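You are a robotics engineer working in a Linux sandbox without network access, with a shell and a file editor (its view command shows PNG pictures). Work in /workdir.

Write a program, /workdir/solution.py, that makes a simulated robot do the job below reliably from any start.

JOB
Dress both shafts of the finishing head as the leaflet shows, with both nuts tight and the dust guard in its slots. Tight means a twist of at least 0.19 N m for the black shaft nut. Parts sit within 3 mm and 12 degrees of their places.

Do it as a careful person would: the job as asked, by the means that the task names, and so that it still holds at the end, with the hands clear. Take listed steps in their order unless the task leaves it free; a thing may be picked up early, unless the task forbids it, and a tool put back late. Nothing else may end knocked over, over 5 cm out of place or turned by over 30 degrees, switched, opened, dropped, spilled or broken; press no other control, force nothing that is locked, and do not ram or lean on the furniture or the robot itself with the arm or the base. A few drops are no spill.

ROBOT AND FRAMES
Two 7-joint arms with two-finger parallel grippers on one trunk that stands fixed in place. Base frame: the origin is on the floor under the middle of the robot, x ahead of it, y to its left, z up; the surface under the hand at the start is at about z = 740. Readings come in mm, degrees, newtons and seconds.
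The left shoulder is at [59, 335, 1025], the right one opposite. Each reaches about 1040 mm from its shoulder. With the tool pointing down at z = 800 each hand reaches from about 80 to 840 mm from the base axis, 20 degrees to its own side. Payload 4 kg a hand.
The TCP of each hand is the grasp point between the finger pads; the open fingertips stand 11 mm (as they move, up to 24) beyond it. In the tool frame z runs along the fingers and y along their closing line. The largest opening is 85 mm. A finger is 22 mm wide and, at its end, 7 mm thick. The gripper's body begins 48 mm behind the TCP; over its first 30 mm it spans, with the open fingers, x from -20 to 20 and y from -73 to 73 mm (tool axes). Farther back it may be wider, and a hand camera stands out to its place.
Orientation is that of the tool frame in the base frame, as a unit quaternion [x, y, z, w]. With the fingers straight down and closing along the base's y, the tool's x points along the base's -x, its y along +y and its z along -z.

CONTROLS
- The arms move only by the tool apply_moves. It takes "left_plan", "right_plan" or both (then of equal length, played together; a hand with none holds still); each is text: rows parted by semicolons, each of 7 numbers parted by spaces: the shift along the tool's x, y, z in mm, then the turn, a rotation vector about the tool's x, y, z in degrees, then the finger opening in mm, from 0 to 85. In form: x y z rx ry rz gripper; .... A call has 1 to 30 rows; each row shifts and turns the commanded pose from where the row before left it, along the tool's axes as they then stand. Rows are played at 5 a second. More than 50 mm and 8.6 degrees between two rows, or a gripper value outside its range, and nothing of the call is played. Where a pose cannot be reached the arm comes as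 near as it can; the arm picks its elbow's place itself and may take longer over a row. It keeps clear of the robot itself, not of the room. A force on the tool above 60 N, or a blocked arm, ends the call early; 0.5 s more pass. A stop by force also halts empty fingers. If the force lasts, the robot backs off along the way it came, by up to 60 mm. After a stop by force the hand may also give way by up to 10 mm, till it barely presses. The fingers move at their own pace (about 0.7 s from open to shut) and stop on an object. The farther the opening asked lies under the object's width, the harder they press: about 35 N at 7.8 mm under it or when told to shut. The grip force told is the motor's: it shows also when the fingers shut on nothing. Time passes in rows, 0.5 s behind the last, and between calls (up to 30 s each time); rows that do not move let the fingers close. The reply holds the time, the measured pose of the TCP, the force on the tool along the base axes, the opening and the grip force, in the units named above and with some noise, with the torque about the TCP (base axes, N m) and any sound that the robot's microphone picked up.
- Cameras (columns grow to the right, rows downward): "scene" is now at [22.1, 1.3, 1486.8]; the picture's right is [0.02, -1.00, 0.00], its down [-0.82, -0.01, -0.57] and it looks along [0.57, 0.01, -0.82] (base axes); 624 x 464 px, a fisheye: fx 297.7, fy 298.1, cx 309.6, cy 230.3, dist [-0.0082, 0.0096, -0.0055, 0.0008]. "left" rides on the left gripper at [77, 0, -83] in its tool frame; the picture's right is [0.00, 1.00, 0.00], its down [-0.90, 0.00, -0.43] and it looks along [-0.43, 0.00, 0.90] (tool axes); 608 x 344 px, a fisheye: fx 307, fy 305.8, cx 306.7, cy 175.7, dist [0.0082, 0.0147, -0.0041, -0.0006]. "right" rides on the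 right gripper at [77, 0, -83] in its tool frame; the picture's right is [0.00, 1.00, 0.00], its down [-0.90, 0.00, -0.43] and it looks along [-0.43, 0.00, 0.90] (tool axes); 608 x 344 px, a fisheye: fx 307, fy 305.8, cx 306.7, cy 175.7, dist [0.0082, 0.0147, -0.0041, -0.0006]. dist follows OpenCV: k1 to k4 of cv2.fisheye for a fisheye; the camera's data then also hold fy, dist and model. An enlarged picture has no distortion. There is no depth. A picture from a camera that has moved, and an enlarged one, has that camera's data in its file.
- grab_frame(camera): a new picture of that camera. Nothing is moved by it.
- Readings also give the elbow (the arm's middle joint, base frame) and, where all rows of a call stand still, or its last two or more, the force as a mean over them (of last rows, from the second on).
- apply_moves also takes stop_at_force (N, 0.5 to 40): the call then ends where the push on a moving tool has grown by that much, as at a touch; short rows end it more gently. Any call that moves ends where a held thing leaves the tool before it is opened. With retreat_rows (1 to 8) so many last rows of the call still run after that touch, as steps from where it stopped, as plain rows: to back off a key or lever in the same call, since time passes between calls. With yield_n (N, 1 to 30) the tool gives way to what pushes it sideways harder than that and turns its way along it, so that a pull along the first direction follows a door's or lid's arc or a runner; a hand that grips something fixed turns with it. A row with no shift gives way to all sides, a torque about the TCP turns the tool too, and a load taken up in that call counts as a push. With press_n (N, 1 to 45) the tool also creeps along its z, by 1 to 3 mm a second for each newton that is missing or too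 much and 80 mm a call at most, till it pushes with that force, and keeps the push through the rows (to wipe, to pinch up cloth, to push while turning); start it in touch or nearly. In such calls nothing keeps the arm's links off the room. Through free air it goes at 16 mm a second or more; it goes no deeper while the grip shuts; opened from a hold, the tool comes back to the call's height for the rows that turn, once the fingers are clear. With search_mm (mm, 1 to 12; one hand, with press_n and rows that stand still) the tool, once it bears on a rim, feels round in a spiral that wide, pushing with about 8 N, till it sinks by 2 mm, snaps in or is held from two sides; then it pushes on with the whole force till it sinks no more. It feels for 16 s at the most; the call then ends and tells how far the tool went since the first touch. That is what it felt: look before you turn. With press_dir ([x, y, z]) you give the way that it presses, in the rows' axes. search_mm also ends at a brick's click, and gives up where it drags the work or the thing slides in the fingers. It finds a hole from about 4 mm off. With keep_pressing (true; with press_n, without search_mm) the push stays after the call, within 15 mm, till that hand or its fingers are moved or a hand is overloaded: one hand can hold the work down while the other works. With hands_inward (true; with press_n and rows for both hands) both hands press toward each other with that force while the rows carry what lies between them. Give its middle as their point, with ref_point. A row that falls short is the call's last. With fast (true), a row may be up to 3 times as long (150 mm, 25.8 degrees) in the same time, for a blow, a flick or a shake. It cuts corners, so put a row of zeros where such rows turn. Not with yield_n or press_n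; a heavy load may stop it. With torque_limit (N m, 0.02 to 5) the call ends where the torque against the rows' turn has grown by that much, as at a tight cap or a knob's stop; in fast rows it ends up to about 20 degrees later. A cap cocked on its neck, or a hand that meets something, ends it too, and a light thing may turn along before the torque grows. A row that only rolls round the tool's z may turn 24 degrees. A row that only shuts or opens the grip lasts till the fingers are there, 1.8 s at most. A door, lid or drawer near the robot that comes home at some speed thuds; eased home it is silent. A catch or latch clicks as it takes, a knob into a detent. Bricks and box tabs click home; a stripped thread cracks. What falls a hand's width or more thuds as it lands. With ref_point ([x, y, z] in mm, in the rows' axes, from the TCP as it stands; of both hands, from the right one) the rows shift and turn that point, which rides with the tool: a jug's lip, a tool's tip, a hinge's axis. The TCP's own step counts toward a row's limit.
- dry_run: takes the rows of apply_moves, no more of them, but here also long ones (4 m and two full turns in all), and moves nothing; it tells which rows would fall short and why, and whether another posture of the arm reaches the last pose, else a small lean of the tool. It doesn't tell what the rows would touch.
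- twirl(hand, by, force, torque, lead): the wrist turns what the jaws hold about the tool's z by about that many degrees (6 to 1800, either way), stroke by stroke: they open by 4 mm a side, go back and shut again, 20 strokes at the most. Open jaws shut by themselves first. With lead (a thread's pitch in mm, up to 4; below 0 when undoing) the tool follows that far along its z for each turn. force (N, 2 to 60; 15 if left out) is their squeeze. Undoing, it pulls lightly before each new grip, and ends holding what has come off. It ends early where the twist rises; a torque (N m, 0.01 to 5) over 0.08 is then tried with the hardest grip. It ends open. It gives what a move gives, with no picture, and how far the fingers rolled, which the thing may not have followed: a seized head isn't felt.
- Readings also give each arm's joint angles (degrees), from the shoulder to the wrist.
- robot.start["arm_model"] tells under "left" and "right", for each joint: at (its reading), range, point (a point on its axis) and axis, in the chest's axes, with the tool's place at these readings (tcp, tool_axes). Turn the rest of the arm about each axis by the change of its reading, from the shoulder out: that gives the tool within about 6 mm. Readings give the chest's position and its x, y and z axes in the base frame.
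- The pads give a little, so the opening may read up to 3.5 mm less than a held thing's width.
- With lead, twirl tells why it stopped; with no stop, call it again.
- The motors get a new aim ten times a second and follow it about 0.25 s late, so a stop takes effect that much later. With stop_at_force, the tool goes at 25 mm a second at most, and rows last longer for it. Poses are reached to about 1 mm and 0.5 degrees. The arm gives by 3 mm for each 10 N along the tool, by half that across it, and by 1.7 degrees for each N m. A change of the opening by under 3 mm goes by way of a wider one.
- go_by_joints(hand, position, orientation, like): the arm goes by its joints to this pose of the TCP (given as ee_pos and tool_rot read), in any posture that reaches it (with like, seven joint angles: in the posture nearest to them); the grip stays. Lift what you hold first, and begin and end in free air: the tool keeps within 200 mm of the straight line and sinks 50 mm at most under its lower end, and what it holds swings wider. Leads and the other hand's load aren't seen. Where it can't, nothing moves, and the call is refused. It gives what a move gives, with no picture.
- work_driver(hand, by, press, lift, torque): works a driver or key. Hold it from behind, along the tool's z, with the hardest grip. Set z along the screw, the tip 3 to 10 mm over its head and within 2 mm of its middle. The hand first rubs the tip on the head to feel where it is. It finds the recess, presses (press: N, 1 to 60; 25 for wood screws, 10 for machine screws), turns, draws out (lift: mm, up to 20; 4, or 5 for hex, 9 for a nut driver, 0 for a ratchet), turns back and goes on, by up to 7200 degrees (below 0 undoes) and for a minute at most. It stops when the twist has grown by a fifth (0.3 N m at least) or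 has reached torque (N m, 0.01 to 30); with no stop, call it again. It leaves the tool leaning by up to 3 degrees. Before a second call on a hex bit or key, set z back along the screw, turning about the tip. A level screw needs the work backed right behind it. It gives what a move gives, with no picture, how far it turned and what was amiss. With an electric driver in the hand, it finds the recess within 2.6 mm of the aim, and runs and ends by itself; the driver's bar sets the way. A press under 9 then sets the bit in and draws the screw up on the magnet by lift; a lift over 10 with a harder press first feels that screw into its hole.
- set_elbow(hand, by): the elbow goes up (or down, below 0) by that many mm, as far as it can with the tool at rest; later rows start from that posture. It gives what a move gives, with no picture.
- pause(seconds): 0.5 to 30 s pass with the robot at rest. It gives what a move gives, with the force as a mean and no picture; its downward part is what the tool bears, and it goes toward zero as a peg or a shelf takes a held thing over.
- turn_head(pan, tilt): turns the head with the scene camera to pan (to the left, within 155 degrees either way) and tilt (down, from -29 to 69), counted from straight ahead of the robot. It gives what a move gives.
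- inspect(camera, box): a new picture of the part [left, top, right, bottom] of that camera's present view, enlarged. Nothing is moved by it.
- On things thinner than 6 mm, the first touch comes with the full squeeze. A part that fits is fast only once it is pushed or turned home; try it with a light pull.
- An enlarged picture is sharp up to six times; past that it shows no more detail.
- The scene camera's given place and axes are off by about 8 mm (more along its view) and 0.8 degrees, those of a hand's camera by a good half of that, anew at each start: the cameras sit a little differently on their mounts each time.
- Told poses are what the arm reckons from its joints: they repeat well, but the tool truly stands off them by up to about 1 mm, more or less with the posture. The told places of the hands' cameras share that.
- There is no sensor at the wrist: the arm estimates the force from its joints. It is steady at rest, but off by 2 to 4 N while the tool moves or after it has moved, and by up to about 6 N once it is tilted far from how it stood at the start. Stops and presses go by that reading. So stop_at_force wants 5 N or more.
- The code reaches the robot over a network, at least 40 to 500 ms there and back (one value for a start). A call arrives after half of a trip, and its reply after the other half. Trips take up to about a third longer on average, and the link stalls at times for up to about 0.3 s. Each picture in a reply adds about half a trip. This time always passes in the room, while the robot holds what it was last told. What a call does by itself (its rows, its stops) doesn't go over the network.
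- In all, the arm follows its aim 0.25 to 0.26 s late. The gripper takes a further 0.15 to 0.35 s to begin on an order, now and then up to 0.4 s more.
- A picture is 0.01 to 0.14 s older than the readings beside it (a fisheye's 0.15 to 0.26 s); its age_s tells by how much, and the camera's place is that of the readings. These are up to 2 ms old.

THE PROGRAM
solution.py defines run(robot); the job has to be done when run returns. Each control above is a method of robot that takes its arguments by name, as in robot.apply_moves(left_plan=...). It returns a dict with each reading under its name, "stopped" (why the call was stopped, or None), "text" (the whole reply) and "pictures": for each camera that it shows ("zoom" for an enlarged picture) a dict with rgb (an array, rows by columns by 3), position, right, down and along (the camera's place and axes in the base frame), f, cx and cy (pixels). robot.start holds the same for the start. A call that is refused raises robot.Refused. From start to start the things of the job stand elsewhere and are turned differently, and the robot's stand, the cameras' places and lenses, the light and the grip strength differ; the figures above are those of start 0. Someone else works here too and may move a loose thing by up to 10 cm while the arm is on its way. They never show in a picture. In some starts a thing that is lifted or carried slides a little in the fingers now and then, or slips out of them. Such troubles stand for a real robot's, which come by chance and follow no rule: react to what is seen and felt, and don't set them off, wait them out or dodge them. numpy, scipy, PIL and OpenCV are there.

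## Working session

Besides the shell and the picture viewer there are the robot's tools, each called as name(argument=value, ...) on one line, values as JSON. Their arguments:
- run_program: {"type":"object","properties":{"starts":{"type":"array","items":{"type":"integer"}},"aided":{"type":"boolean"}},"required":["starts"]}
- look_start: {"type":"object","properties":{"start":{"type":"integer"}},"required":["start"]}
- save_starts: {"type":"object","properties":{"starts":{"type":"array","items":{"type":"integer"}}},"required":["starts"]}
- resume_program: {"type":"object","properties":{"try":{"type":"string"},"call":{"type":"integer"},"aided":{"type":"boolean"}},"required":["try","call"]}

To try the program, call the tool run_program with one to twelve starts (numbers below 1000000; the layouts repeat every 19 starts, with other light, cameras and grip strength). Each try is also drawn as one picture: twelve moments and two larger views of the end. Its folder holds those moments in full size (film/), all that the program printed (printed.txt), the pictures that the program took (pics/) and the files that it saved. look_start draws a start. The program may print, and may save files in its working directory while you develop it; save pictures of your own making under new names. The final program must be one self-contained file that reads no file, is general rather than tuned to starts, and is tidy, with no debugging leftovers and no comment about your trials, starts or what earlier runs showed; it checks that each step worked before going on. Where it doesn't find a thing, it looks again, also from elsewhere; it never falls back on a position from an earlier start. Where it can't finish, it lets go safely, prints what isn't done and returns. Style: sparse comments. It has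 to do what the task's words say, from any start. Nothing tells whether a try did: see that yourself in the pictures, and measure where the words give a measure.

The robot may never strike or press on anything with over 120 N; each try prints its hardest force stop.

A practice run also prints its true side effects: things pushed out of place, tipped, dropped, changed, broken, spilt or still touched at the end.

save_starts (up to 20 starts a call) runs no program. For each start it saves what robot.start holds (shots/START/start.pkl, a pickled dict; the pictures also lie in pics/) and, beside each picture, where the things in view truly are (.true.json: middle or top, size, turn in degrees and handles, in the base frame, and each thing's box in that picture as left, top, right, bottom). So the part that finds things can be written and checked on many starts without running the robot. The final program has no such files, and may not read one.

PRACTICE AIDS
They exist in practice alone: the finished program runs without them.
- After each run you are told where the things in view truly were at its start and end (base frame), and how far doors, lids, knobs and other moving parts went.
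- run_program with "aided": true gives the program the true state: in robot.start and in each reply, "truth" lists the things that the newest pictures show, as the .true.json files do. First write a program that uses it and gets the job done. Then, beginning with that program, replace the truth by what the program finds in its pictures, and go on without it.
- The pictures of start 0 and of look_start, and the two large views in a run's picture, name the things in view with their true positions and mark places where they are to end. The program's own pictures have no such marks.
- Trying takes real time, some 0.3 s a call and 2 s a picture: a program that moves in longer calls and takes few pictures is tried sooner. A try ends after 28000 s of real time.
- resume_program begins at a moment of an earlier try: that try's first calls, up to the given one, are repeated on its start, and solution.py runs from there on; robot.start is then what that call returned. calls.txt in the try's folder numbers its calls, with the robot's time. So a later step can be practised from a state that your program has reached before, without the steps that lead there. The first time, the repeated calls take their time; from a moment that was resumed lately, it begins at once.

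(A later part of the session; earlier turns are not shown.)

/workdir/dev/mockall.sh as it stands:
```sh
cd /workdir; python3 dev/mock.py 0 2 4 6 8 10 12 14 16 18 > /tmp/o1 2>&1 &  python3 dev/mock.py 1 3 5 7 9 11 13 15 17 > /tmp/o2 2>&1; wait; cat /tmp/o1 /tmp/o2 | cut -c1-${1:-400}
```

```bash
cd /workdir; (timeout 1500 bash dev/mockall.sh 300 > /tmp/mock.out 2>&1 &); grep -v "dry every" runs/020_start7/log.txt | grep "=====\|press_n\|twirl\|guard\|held\|seat \|dry\|TROUBLE\|stopped" | cut -c1-250
```

```text
[12 21s cpu1 p6] guard [106.6  -0.2  -0.6] [0.1 0.6 0.1] guess [107.   0.   0.] 0.89
[69 104s cpu17 p21] ===== the steel flange on the left shaft
[89 148s cpu20 p24] held steel flange 0.79 [-0.2  0.1  0.5] [-0.5 -0.   0. ]
[97 165s cpu20 p25] seat steel flange 0.67 [-0.2  0.3  1.1] 0.2
[97 165s cpu20 p25] ===== the steel flange on the right shaft
[108 190s cpu24 p27] TROUBLE the steel flange is not where it was
[130 235s cpu28 p30] held steel flange 0.71 [ 0.1 -0.   0.2] [ 0.  -0.1 -0. ]
[139 252s cpu29 p31] seat steel flange 0.62 [ 0.  -0.3  0.7] 0.2
[139 252s cpu29 p31] ===== the red scouring drum on the left shaft
[162 292s cpu31 p34] held red scouring drum 0.90 [ 0.1 -0.2  0.4] [-0.4 -0.7  0. ]
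[172 315s cpu32 p35] seat red scouring drum 0.79 [-0.3 -0.7  0.5] 0.1
[172 315s cpu32 p35] ===== the black bristle wheel on the right shaft
[195 350s cpu34 p38] held black bristle wheel 0.85 [ 0.5  0.  -0.1] [ 0.1  0.1 -0.4]
[204 367s cpu35 p39] seat black bristle wheel 0.74 [ 0.2 -0.4  0.2] 0.2
[204 367s cpu35 p39] ===== the orange spacer on the left shaft
[224 394s cpu36 p42] held orange spacer 0.89 [-0.5 -0.7 -0.1] [-0.1  0.1  0.1]
[232 409s cpu37 p43] seat orange spacer 0.58 [ 0.2 -0.2  1.2] 0.5
[232 409s cpu37 p43] ===== the orange spacer on the right shaft
[252 437s cpu40 p46] held orange spacer 0.89 [-0.5 -0.5  0. ] [-0.   0.3  0.1]
[260 451s cpu40 p47] seat orange spacer 0.61 [0.1 0.3 0.2] 1.0
[260 451s cpu40 p47] ===== the blue scouring drum on the left shaft
[280 485s cpu46 p50] held blue scouring drum 0.87 [ 0.1 -0.7  1. ] [-0.9 -0.5 -0. ]
[282 489s cpu46 p50]     apply_moves r {'stop_at_force': 8} [ -2.9  65.9 190.5] F [-2.8  0.9 -1.5] w 57.3 23.4 j [ 26  28 -10 106  -4   6  10] stopped in row 8 (right hand): the force on the tool changed by as much as 
[283 500s cpu46 p50]     apply_moves r {'press_n': 7, 'press_dir': [-0.6453, 0.018, 0.7637], 'search_mm': 2.5} [ -3.4  65.2 124.6] F [-2.9  0.6 -1.2] w 57.3 23.4 j [ 27  35 -10 110  -3  -6  10] stopped in row 2 (right hand): it sank and bears again, 
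[289 507s cpu47 p51] seat blue scouring drum 0.74 [-0.3 -0.1  0.6] 0.2
[289 507s cpu47 p51] ===== the white cloth mop on the right shaft
[311 548s cpu53 p54] held white cloth mop 0.73 [ 0.  -0.4  0.3] [-0.6 -0.6  0.1]
[319 561s cpu53 p55] seat white cloth mop 0.59 [0.4 0.2 0.5] 0.9
[319 561s cpu53 p55] ===== the orange spacer on the left shaft
[340 597s cpu59 p58] held orange spacer 0.90 [-0.9 -1.2  1.1] [-0.9 -1.  -0.1]
[348 610s cpu59 p59] seat orange spacer 0.57 [ 0.  -0.3  1.4] 0.7
[348 610s cpu59 p59] ===== the orange spacer on the right shaft
[371 651s cpu64 p62] held orange spacer 0.94 [ 0.1 -0.3  0.3] [-0.   0.2 -0. ]
[381 670s cpu65 p63] seat orange spacer 0.66 [-0.6 -0.5  1. ] 0.2
[381 670s cpu65 p63] ===== the brass edge burnisher on the left shaft
[401 701s cpu71 p66] held brass edge burnisher 0.87 [ 0.1 -0.4 -0.1] [-0.1  0.5 -0.2]
[409 713s cpu72 p67] seat brass edge burnisher 0.83 [0.6 0.2 0.4] 0.2
[409 713s cpu72 p67] ===== the green felt wheel on the right shaft
[431 751s cpu75 p70] held green felt wheel 0.77 [-0.2  0.3  0.4] [0.2 0.1 0. ]
[439 763s cpu76 p71] seat green felt wheel 0.83 [-0.6  0.  -0.7] 0.3
[439 763s cpu76 p71] ===== the steel flange on the left shaft
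[462 801s cpu81 p74] held steel flange 0.76 [0.3 0.  1.4] [ 0.2  0.  -0. ]
[470 814s cpu81 p75] seat steel flange 0.75 [-0.3  0.3  0.2] 0.2
[470 814s cpu81 p75] ===== the steel flange on the right shaft
[490 845s cpu86 p78] held steel flange 0.76 [0.1 0.2 1.4] [1.6 1.  0.8]
[498 857s cpu86 p79] seat steel flange 0.74 [0.4 0.2 0.5] 0.2
[498 857s cpu86 p79] ===== the black shaft nut on the left shaft
[521 889s cpu87 p82] held black shaft nut 0.72 [-0.7  0.5  0. ] [0. 0. 0.]
[523 892s cpu87 p82]     apply_moves l {'stop_at_force': 8} [  1.   67.8 200.5] F [-2.2  1.6  3.5] w 34.9 22.7 j [ 15  46 -33  61  24  79 -15] stopped in row 4 (left hand): the force on the tool changed by as much as w
[529 897s cpu88 p83] seat black shaft nut 0.79 [ 0.2 -0.1 10.9] 0.4
[535 957s cpu88 p83]     twirl l {'by': 720, 'torque': 0.32, 'lead': np.float64(1.5)} [  0.1  68.4 200.5] F [-0.5  1.9  0.8] w 54.5 0.0 j [ 15  46 -33  61  24  80  90]  fingers rolled: 720.0 strokes: 5
[537 958s cpu88 p84] seat black shaft nut 0.83 [-0.   0.2  7.4] 0.6
[540 1018s cpu88 p84]     twirl l {'by': 720, 'torque': 0.32, 'lead': np.float64(1.5)} [ -0.2  68.3 196. ] F [0.1 1.7 1.7] w 54.5 0.1 j [ 17  45 -29  62  21  78  92]  fingers rolled: 720.0 strokes: 5
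[542 1019s cpu89 p85] seat black shaft nut 0.81 [-0.   0.3  4.2] 0.9
[545 1078s cpu89 p85]     twirl l {'by': 720, 'torque': 0.32, 'lead': np.float64(1.5)} [  0.2  68.2 192.3] F [-0.5  1.   4.7] w 54.0 0.0 j [ 17  45 -28  62  20  78  90]  fingers rolled: 720.0 strokes: 5
[547 1079s cpu89 p86] seat black shaft nut 0.77 [-0.3 -0.1  1.9] 0.4
[550 1100s cpu89 p86]     twirl l {'by': 720, 'torque': 0.32, 'lead': np.float64(1.5)} [  0.5  68.5 192.9] F [0.  1.3 0.4] w 53.2 0.0 j [ 35  42  10  63  -7  76 -60] the twist at the wrist rose to the torque asked for fingers rolled: 11.0 strokes: 2
[552 1100s cpu89 p87] seat black shaft nut 0.75 [-0.1  0.1  1.3] 0.6
[553 1102s cpu89 p87] ===== the black shaft nut on the right shaft
[576 1138s cpu92 p90] held black shaft nut 0.71 [ 0.4  0.1 -0. ] [-0. -0.  0.]
[584 1147s cpu93 p91] seat black shaft nut 0.80 [ 0.   0.2 10.7] 0.5
[590 1207s cpu93 p91]     twirl r {'by': 720, 'torque': 0.32, 'lead': np.float64(1.5)} [ -0.2 -68.  208.4] F [-1.1 -0.6  0.9] w 53.2 0.0 j [ 26  37   3  70  -2  73 -72]  fingers rolled: 720.0 strokes: 5
[592 1208s cpu93 p92] seat black shaft nut 0.81 [ 0.1 -0.1  8.1] 0.6
[595 1267s cpu93 p92]     twirl r {'by': 720, 'torque': 0.32, 'lead': np.float64(1.5)} [ -0.3 -67.2 204. ] F [-0.4  0.3  0.9] w 54.5 0.0 j [ 31  38  13  69  -8  74 -86]  fingers rolled: 720.0 strokes: 5
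[597 1268s cpu94 p93] seat black shaft nut 0.81 [-0.1 -0.1  5.3] 0.6
[600 1327s cpu94 p93]     twirl r {'by': 720, 'torque': 0.32, 'lead': np.float64(1.5)} [ -0.1 -67.8 202.4] F [-0.2  0.4  0.1] w 54.5 0.1 j [ 33  38  16  70  -9  73 -89]  fingers rolled: 720.0 strokes: 5
[602 1329s cpu94 p94] seat black shaft nut 0.78 [-0.  -0.3  2.5] 0.0
[605 1349s cpu94 p94]     twirl r {'by': 720, 'torque': 0.32, 'lead': np.float64(1.5)} [ -0.1 -68.4 201.8] F [ 1.4 -0.1  0.7] w 52.4 0.1 j [ 12  40 -24  70  16  74  60] the twist at the wrist rose to the torque asked for fingers rolled: 2.0 strokes: 
[607 1350s cpu94 p95] seat black shaft nut 0.72 [-0.1  0.3  1.7] 1.1
[608 1352s cpu94 p95] ===== the dust guard in its slots
[612 1357s cpu95 p96] guard [106.7  -0.1  -0.6] [0.1 0.7 0.1] guess [106.6  -0.2  -0.6] 0.91
[621 1373s cpu95 p97] guard [58.8 -0.3 39.5] [0.1 0.3 0.2] guess [58.8  0.1 37.6] 0.9
[623 1377s cpu95 p97]     apply_moves r {'stop_at_force': 6} [ 59.1   0.8 117.1] F [-0.9  0.6  0.5] w 4.8 21.5 j [ 10  55 -33  60  19  66  54] stopped in row 6 (right hand): the force on the tool changed by as much as 
[629 1386s cpu95 p98] guard [59.   0.3  9.5] [-0.1  0.5 -0.1] guess [59.  0.  9.] 0.96
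```

View /workdir/runs/020_start7/film.png

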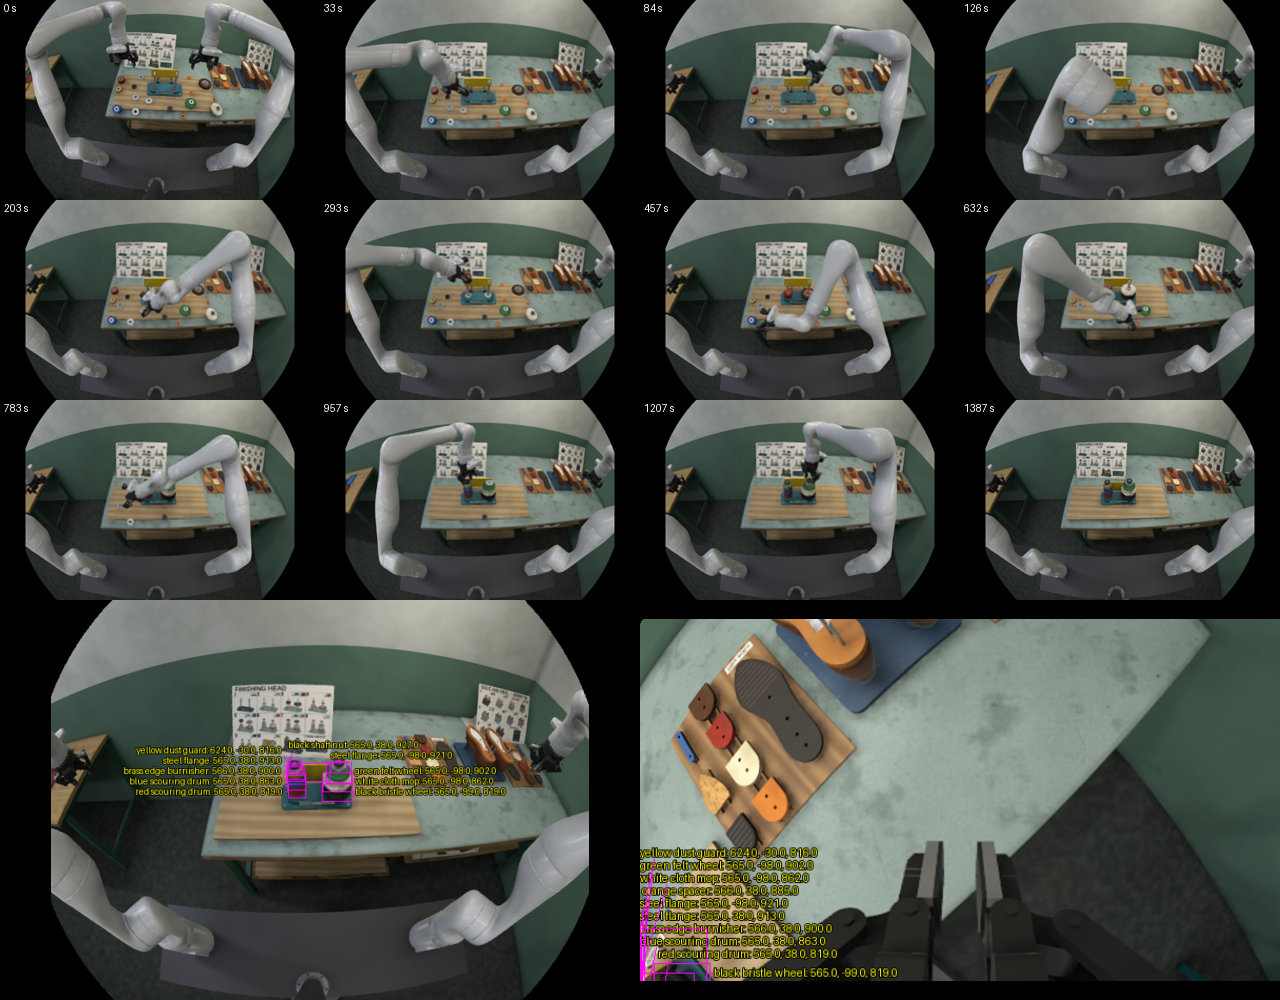

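```bash
cd /workdir; cat /tmp/o1 /tmp/o2 | tail -60; cat /tmp/mock.out | tail; ls; wc -l src/*.py
```

```text
0 cpu 23 sim 861 short 0 hops 6 relay-dark guard right lean 10 y 0
1 cpu 22 sim 903 short 4 hops 9 relay-dark guard left lean 20 y -0
__pycache__
dev
pics
runs
shots
solution.py
src
start0
  122 src/a_geom.py
  219 src/b_models.py
  229 src/c_fit.py
  299 src/d_arm.py
  266 src/e_bench.py
  308 src/f_plan.py
  173 src/g_job.py
  307 src/h_job.py
 1923 total
```

```bash
cd /workdir; cat src/a_geom.py src/b_models.py
```

```text
"""Dress both shafts of the finishing head, tighten the nuts and fit the dust guard."""
from dataclasses import dataclass, field
from itertools import islice

import cv2
import numpy as np
from scipy.spatial.transform import Rotation

UP = np.array([0.0, 0.0, 1.0])
SIDES = {'left': 1, 'right': -1}


# ---------------------------------------------------------------- geometry (mm, degrees)

def unit(v):
    return v / np.maximum(np.linalg.norm(v, axis=-1, keepdims=True), 1e-12)


def rot(vector):
    return cv2.Rodrigues(np.radians(np.asarray(vector, float)))[0]


def rotvec(matrix):
    return Rotation.from_matrix(matrix).as_rotvec(degrees=True)


def wrap(angle, period=360):
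    return (angle + period / 2) % period - period / 2


def angle_between(a, b):
    return np.degrees(np.arccos(np.clip(unit(a) @ unit(b), -1, 1)))


def bearing(v):
    return np.degrees(np.arctan2(v[1], v[0]))


def tipping(axis):
    """The least rotation that takes the vertical to this axis."""
    hinge = np.cross(UP, axis)
    if np.linalg.norm(hinge) < 1e-9:
        hinge = np.array([1.0, 0, 0])
    return rot(unit(hinge) * angle_between(UP, axis))


def attitude(heading, lean):
    """Tool axes with the camera toward heading and the fingers leaning that way too."""
    return rot([0, 0, heading]) @ rot([0, -lean, 0]) @ np.diag([1.0, -1, -1])


class Pose:
    def __init__(self, p=(0, 0, 0), axes=None):
        self.p = np.array(p, float)
        self.axes = np.eye(3) if axes is None else axes

    def __matmul__(self, other):
        return Pose(self.out(other.p), self.axes @ other.axes)

    def inv(self):
        return Pose(-self.p @ self.axes, self.axes.T)

    def out(self, points):
        return np.asarray(points, float) @ self.axes.T + self.p

    def into(self, points):
        return (np.asarray(points, float) - self.p) @ self.axes

    def shifted(self, by):
        return Pose(self.p + by, self.axes)

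    def toward(self, other, share):
        turn = rot(share * rotvec(self.axes.T @ other.axes))
        return Pose(self.p + share * (other.p - self.p), self.axes @ turn)

    def gap(self, other):
        return np.linalg.norm(self.p - other.p), np.linalg.norm(rotvec(self.axes.T @ other.axes))

    @property
    def z(self):
        return self.axes[:, 2]


def spin(angle):
    return Pose(axes=rot([0, 0, angle]))


def circle(radius, z, count, x=0.0, y=0.0):
    """Edge samples: rows of point and tangent."""
    a = (np.arange(count) + 0.3) * 2 * np.pi / count
    c, s = np.cos(a), np.sin(a)
    return np.c_[x + radius * c, y + radius * s, z + 0 * a, -s, c, 0 * a]


def segment(a, b, count):
    a, b = np.array(a, float), np.array(b, float)
    share = 0.08 + 0.84 * (np.arange(count) + 0.5) / count
    return np.c_[a + share[:, None] * (b - a), np.tile(unit(b - a), (count, 1))]


def rectangle(x, y, z, half_x, half_y, count):
    ends = [(x + i * half_x, y + j * half_y, z) for i, j in ((1, 1), (-1, 1), (-1, -1), (1, -1))]
    return np.vstack([segment(ends[k - 1], ends[k], count) for k in range(4)])


def grid(*values):
    return np.stack(np.meshgrid(*values), -1).reshape(-1, len(values)).astype(float)


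def corners(box):
    return grid(*zip(*box))


def box_distance(points, low, high):
    d = np.maximum(np.asarray(low) - points, points - np.asarray(high))
    return np.linalg.norm(np.maximum(d, 0), axis=-1) + np.minimum(d.max(-1), 0)


def cylinder_distance(points, radius, low, high):
    a = np.hypot(points[..., 0], points[..., 1]) - radius
    b = np.maximum(low - points[..., 2], points[..., 2] - high)
    return np.hypot(np.maximum(a, 0), np.maximum(b, 0)) + np.minimum(np.maximum(a, b), 0)


# ---------------------------------------------------------------- shapes of the kit

RAY_STEPS = np.array([0.7, 1.5, 3, 5, 8, 12, 17, 23, 30, 40])


@dataclass(eq=False)
class Kind:
    """A part turned about its z axis; its origin is the middle of its underside."""
    name: str
    colour: str
    profile: list                   # (radius, z) up the outside
    bore: float = 0                 # radius of a round hole; 0 for the square one
    marks: list = field(default_factory=list)
    rough: float = 0                # unevenness of the rim
    hub: bool = False               # gripped by a raised hub
    reversible: bool = True

    def __post_init__(self):
        self.radii, self.levels = np.array(self.profile, float).T
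        self.radius, self.height = self.radii.max(), self.levels[-1]
        self.grip_radius = self.radii[-1] if self.hub else self.radius
        self.grip_floor = self.levels[-2] if self.hub else 0.0
        self.middle = np.array([0, 0, self.height / 2])
        rings = [(r, z, self.rough if r > self.radius - 4 else 0) for r, z in self.profile]
        rings += [(r, z, 0) for r, z in self.marks]
        if self.bore:
            rings += [(self.bore + 0.7, z, 0) for z in (0, self.height)]
            rings += [(self.bore, z, 0) for z in (0.8, self.height - 0.8)]
        edges = [(circle(r, z, 24 if r < 12 else 40), rough) for r, z, rough in rings]
        self.edges = np.vstack([np.c_[e, np.full(len(e), rough)] for e, rough in edges])
        square = np.vstack([rectangle(0, 0, z, 6.7, 6.7, 10) for z in (0, self.height)])
        self.square = np.c_[square, np.zeros(len(square))]
        shell = self.profile + [(share * self.radii[0], 0) for share in (0.5, 0.75)]
        self.hull = np.vstack([circle(r, z, 20)[:, :3] for r, z in shell])

    def solid(self, points):
        r, z = np.hypot(points[..., 0], points[..., 1]), points[..., 2]
        if self.bore:
            wall = r > self.bore + 0.9 * (abs(z - self.height / 2) > self.height / 2 - 0.8) + 0.1
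        else:
            wall = abs(points[..., :2]).max(-1) > 6.8
        outer = np.interp(z, self.levels + 1e-3 * np.arange(len(self.levels)), self.radii)
        return wall & (r < outer - 0.1) & (z > 0.1) & (z < self.height - 0.1)

    def outline(self, eye, square=True):
        """Edge samples seen from eye: point, tangent, unevenness."""
        edges = [self.edges]
        if square and not self.bore:
            edges.append(self.square)
        reach = np.hypot(*eye[:2])
        if reach > 2 * self.radius:
            low, high = self.levels[self.radii == self.radius][[0, -1]]
            for sign in (1, -1):
                turn = rot([0, 0, bearing(eye) + sign * np.degrees(np.arccos(self.radius / reach))])
                side = segment(turn @ [self.radius, 0, low], turn @ [self.radius, 0, high], 5)
                edges.append(np.c_[side, np.full(5, self.rough)])
        edges = np.vstack(edges)
        rays = edges[:, None, :3] + RAY_STEPS[:, None] * unit(eye - edges[:, :3])[:, None]
        return edges[~self.solid(rays).any(1)]

    def round_outline(self, eye):
        return self.outline(eye, square=False)

    def distance(self, points):
        if not self.hub:
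            return cylinder_distance(points, self.radius, 0, self.height)
        return np.minimum(cylinder_distance(points, self.radius, 0, self.grip_floor),
                          cylinder_distance(points, self.grip_radius, 0, self.height))


def puck(radius, height, chamfer):
    return [(radius - chamfer, 0), (radius, chamfer), (radius, height - chamfer), (radius - chamfer, height)]


def wheel(name, colour, radius, thickness, marks=(), rough=0.0):
    profile = puck(radius, thickness, 3) + [(16, thickness), (16, thickness + 12)]
    return Kind(name, colour, profile, marks=[(16, 0), *marks], rough=rough, hub=True, reversible=False)


FLANGE = Kind('steel flange', 'steel', puck(24, 9, 0.9), bore=9.1)
SPACER = Kind('orange spacer', 'orange', puck(16, 12, 0.8), bore=9)
RED = Kind('red scouring drum', 'red', puck(29, 32, 1), marks=[(16, 0), (16, 32)])
BLUE = Kind('blue scouring drum', 'blue', puck(29, 32, 1), marks=[(16, 0), (16, 32)])
BRASS = Kind('brass edge burnisher', 'brass', puck(27, 18, 1), marks=[(16, 0), (16, 18)])
BRISTLE = wheel('black bristle wheel', 'dark', 51, 20, [(30, 0), (30, 20.8)], 1.0)
MOP = wheel('white cloth mop', 'cream', 47, 18, [(r, z) for r in (24, 32, 40) for z in (0, 18)], 1.0)
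FELT = wheel('green felt wheel', 'green', 40, 16)
NUT = Kind('black shaft nut', 'dark', [(12, 0), (12, 5), (17.6, 5), (17.6, 15.2), (17, 16)], bore=5.2,
           rough=0.4, reversible=False)

# The leaflet's steps 2 to 9: what goes on the left (scour) and the right (polish) shaft.
STEPS = [(FLANGE, FLANGE), (RED, BRISTLE), (SPACER, SPACER), (BLUE, MOP),
         (SPACER, SPACER), (BRASS, FELT), (FLANGE, FLANGE), (NUT, NUT)]
KIT = [kind for step in STEPS for kind in step]

# The head's frame: on the board midway between the shafts, x toward the guard.
BENCH_Z = 754
SHAFT_Y, COLLAR_Z = 68, 40
SQUARE_TOP = {'left': 160, 'right': 168}
STUD = 21.3
THREAD, PITCH = 10.3, 1.5           # a nut meets the thread this far over its stack
SLOT_X, SLOT_Y, SLOT_Z = 59, 50, 28
BOARD = ((-160, -360, -14), (140, 360, 0))
PLATE = ((-51, -125, 0), (67, 125, 8))
HOUSING = ((-33, -105, 0), (33, 105, 34))
TABLE = ((-220, -1200, -54), (600, 400, -14))
TRAY = ((50, -640, -14), (420, -390, 12))
TABLE_Z = BOARD[0][2]
CLIPS, SLOTS = Pose([107, 0, 0]), Pose([SLOT_X, 0, 9])      # the guard in its rack, and where it belongs
LEAFLET_STAND = ((0, -211, 0), (200, 211, 301))       # along the leaning sheet, with its back leg
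LEAFLET_LEAN = 30.5


def head_outline(eye):
    edges, blockers = [], []
    for side, sign in SIDES.items():
        y, top = sign * SHAFT_Y, SQUARE_TOP[side]
        edges += [circle(20, COLLAR_Z, 40, y=y), circle(4, top + STUD, 20, y=y),
                  rectangle(0, y, top, 6, 6, 4),
                  rectangle(SLOT_X, sign * SLOT_Y, SLOT_Z, 6.6, 12.1, 5),
                  rectangle(SLOT_X, sign * SLOT_Y, SLOT_Z, 2.4, 8.2, 5)]
        edges += [segment((i, y + j, COLLAR_Z), (i, y + j, top), 10) for i in (-6, 6) for j in (-6, 6)]
        blockers += [((-5.8, y - 5.8, 0), (5.8, y + 5.8, top - 0.1)),
                     ((-4.5, y - 4.5, 0), (4.5, y + 4.5, top + STUD - 1))]
    edges = np.vstack(edges)
    rays = edges[:, None, :3] + np.arange(2, 170, 4)[:, None] * unit(eye - edges[:, :3])[:, None]
    hidden = np.any([(box_distance(rays, *box) < 0).any(1) for box in blockers], axis=0)
    return np.c_[edges, np.zeros(len(edges))][~hidden]


class Guard:
    """The dust guard, standing on its two tabs across x."""
    name, height, grip_radius = 'dust guard', 104.5, 2.2
    box = (-2.5, -100, 0), (2.5, 100, height)
    hull, middle = corners(box), np.mean(box, 0)

    def distance(self, points):
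        return box_distance(points, *self.box)

    def outline(self, eye):
        near = 2.5 * np.sign(eye[0])
        edges = [segment((x, -92, self.height), (x, 92, self.height), 30) for x in (-2.5, 2.5)]
        edges += [segment((near, a, 19), (near, b, 19), 8) for a, b in ((-92, -60), (-40, 40), (60, 92))]
        for sign in (1, -1):
            faces = (near, -near) if sign * eye[1] > 100 else (near,)
            edges += [segment((x, sign * 100, 27), (x, sign * 100, 96), 20) for x in faces]
            corner = circle(8, 0, 24)[:6]
            edges += [np.c_[np.full(6, x), sign * (92 + corner[:, 0]), self.height - 8 + corner[:, 1],
                            np.zeros(6), sign * corner[:, 3], corner[:, 4]] for x in faces]
            edges += [segment((near, sign * y, 3), (near, sign * y, 18), 4) for y in (42, 58)]
        edges = np.vstack(edges)
        return np.c_[edges, np.full(len(edges), 0.2)]


GUARD = Guard()


def leaflet_outline(eye):
    ends = [(0, y, z) for y, z in ((-211, 0), (211, 0), (211, 301), (-211, 301))]
    return np.c_[np.vstack([segment(ends[k - 1], ends[k], 40) for k in range(4)]), np.ones(160)]


def station_outline(eye):
    tops = [rectangle(*np.mean(box, 0)[:2], box[1][2], *np.ptp(box, axis=0)[:2] / 2, count)
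            for box, count in ((BOARD, 40), (PLATE, 12))]
    edges = np.vstack(tops)
    return np.vstack([np.c_[edges, np.full(len(edges), 0.5)], head_outline(eye)])


# ---------------------------------------------------------------- shape of the hand

PAD_HALF = 11


def finger_tip(opening):
    """How far the fingertips stand beyond the TCP."""
    return np.sqrt(57.5 ** 2 - (opening / 2 - 5.5) ** 2) - 33


def finger_corners(opening, sign):
    tip = finger_tip(opening)
    pad = grid([-12, 12], sign * (opening / 2 + np.array([-0.5, 8])), [tip + 1, tip - 38])
    link = grid([-14, 14], sign * (opening / 2 + np.array([0, 30])), [tip - 38, tip - 50])
    return np.vstack([pad, link])


def box_points(xs, ys, zs, spacing):
    """Rows of point and radius over the faces of a box."""
    points = grid(*[np.linspace(a, b, 2 + int(abs(b - a) / spacing - 1e-6)) for a, b in (xs, ys, zs)])
    faces = ((points == points.min(0)) | (points == points.max(0))).any(1)
    return np.c_[points[faces], np.zeros(faces.sum())]


def finger_points(opening):
    tip, y = finger_tip(opening), opening / 2
    one = np.vstack([box_points((-PAD_HALF, PAD_HALF), (y, y + 7.5), (tip - 7, tip), 7.5),
                     box_points((-PAD_HALF, PAD_HALF), (y, y + 13), (tip - 38, tip - 8), 10)])
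    return np.vstack([one, one * [1, -1, 1, 1]])


def body_points(opening):
    tip, y = finger_tip(opening), opening / 2
    knuckles = np.array([(0, y + 14, tip - 48, 16), (0, y / 2 + 37, -52, 15), (0, y / 2 + 20, -50, 20),
                         (0, y / 4 + 48, -76, 15)])
    palm = box_points((-20, 20), (-36, 36), (-100, -49), 11)
    camera = box_points((-12, 12), (-12, 12), (-12, 12), 9)
    camera[:, :3] = Pose([82, 0, -94], rot([0, -25, 0])).out(camera[:, :3])
    rest = [(0, 0, -z, 40) for z in range(130, 250, 28)] + [(0, 0, -270, 50), (0, 0, -310, 55)]
    rest += [(36 * np.cos(a), 36 * np.sin(a), -103, 3) for a in np.arange(14) * np.pi / 7]
    rest += [(-40, 0, -94, 19), (-40, 0, -108, 19), (45, 0, -116, 7), (58, 0, -109, 7)]
    rest += [(56, side, -148, 19) for side in (-30, 0, 30)]
    return np.vstack([knuckles, knuckles * [1, -1, 1, 1], palm, camera, rest])


def hand_points(opening):
    """The hand as rows of point and radius, with a margin round its body."""
    return np.vstack([finger_points(opening), body_points(opening) + [0, 0, 0, 4]])
```

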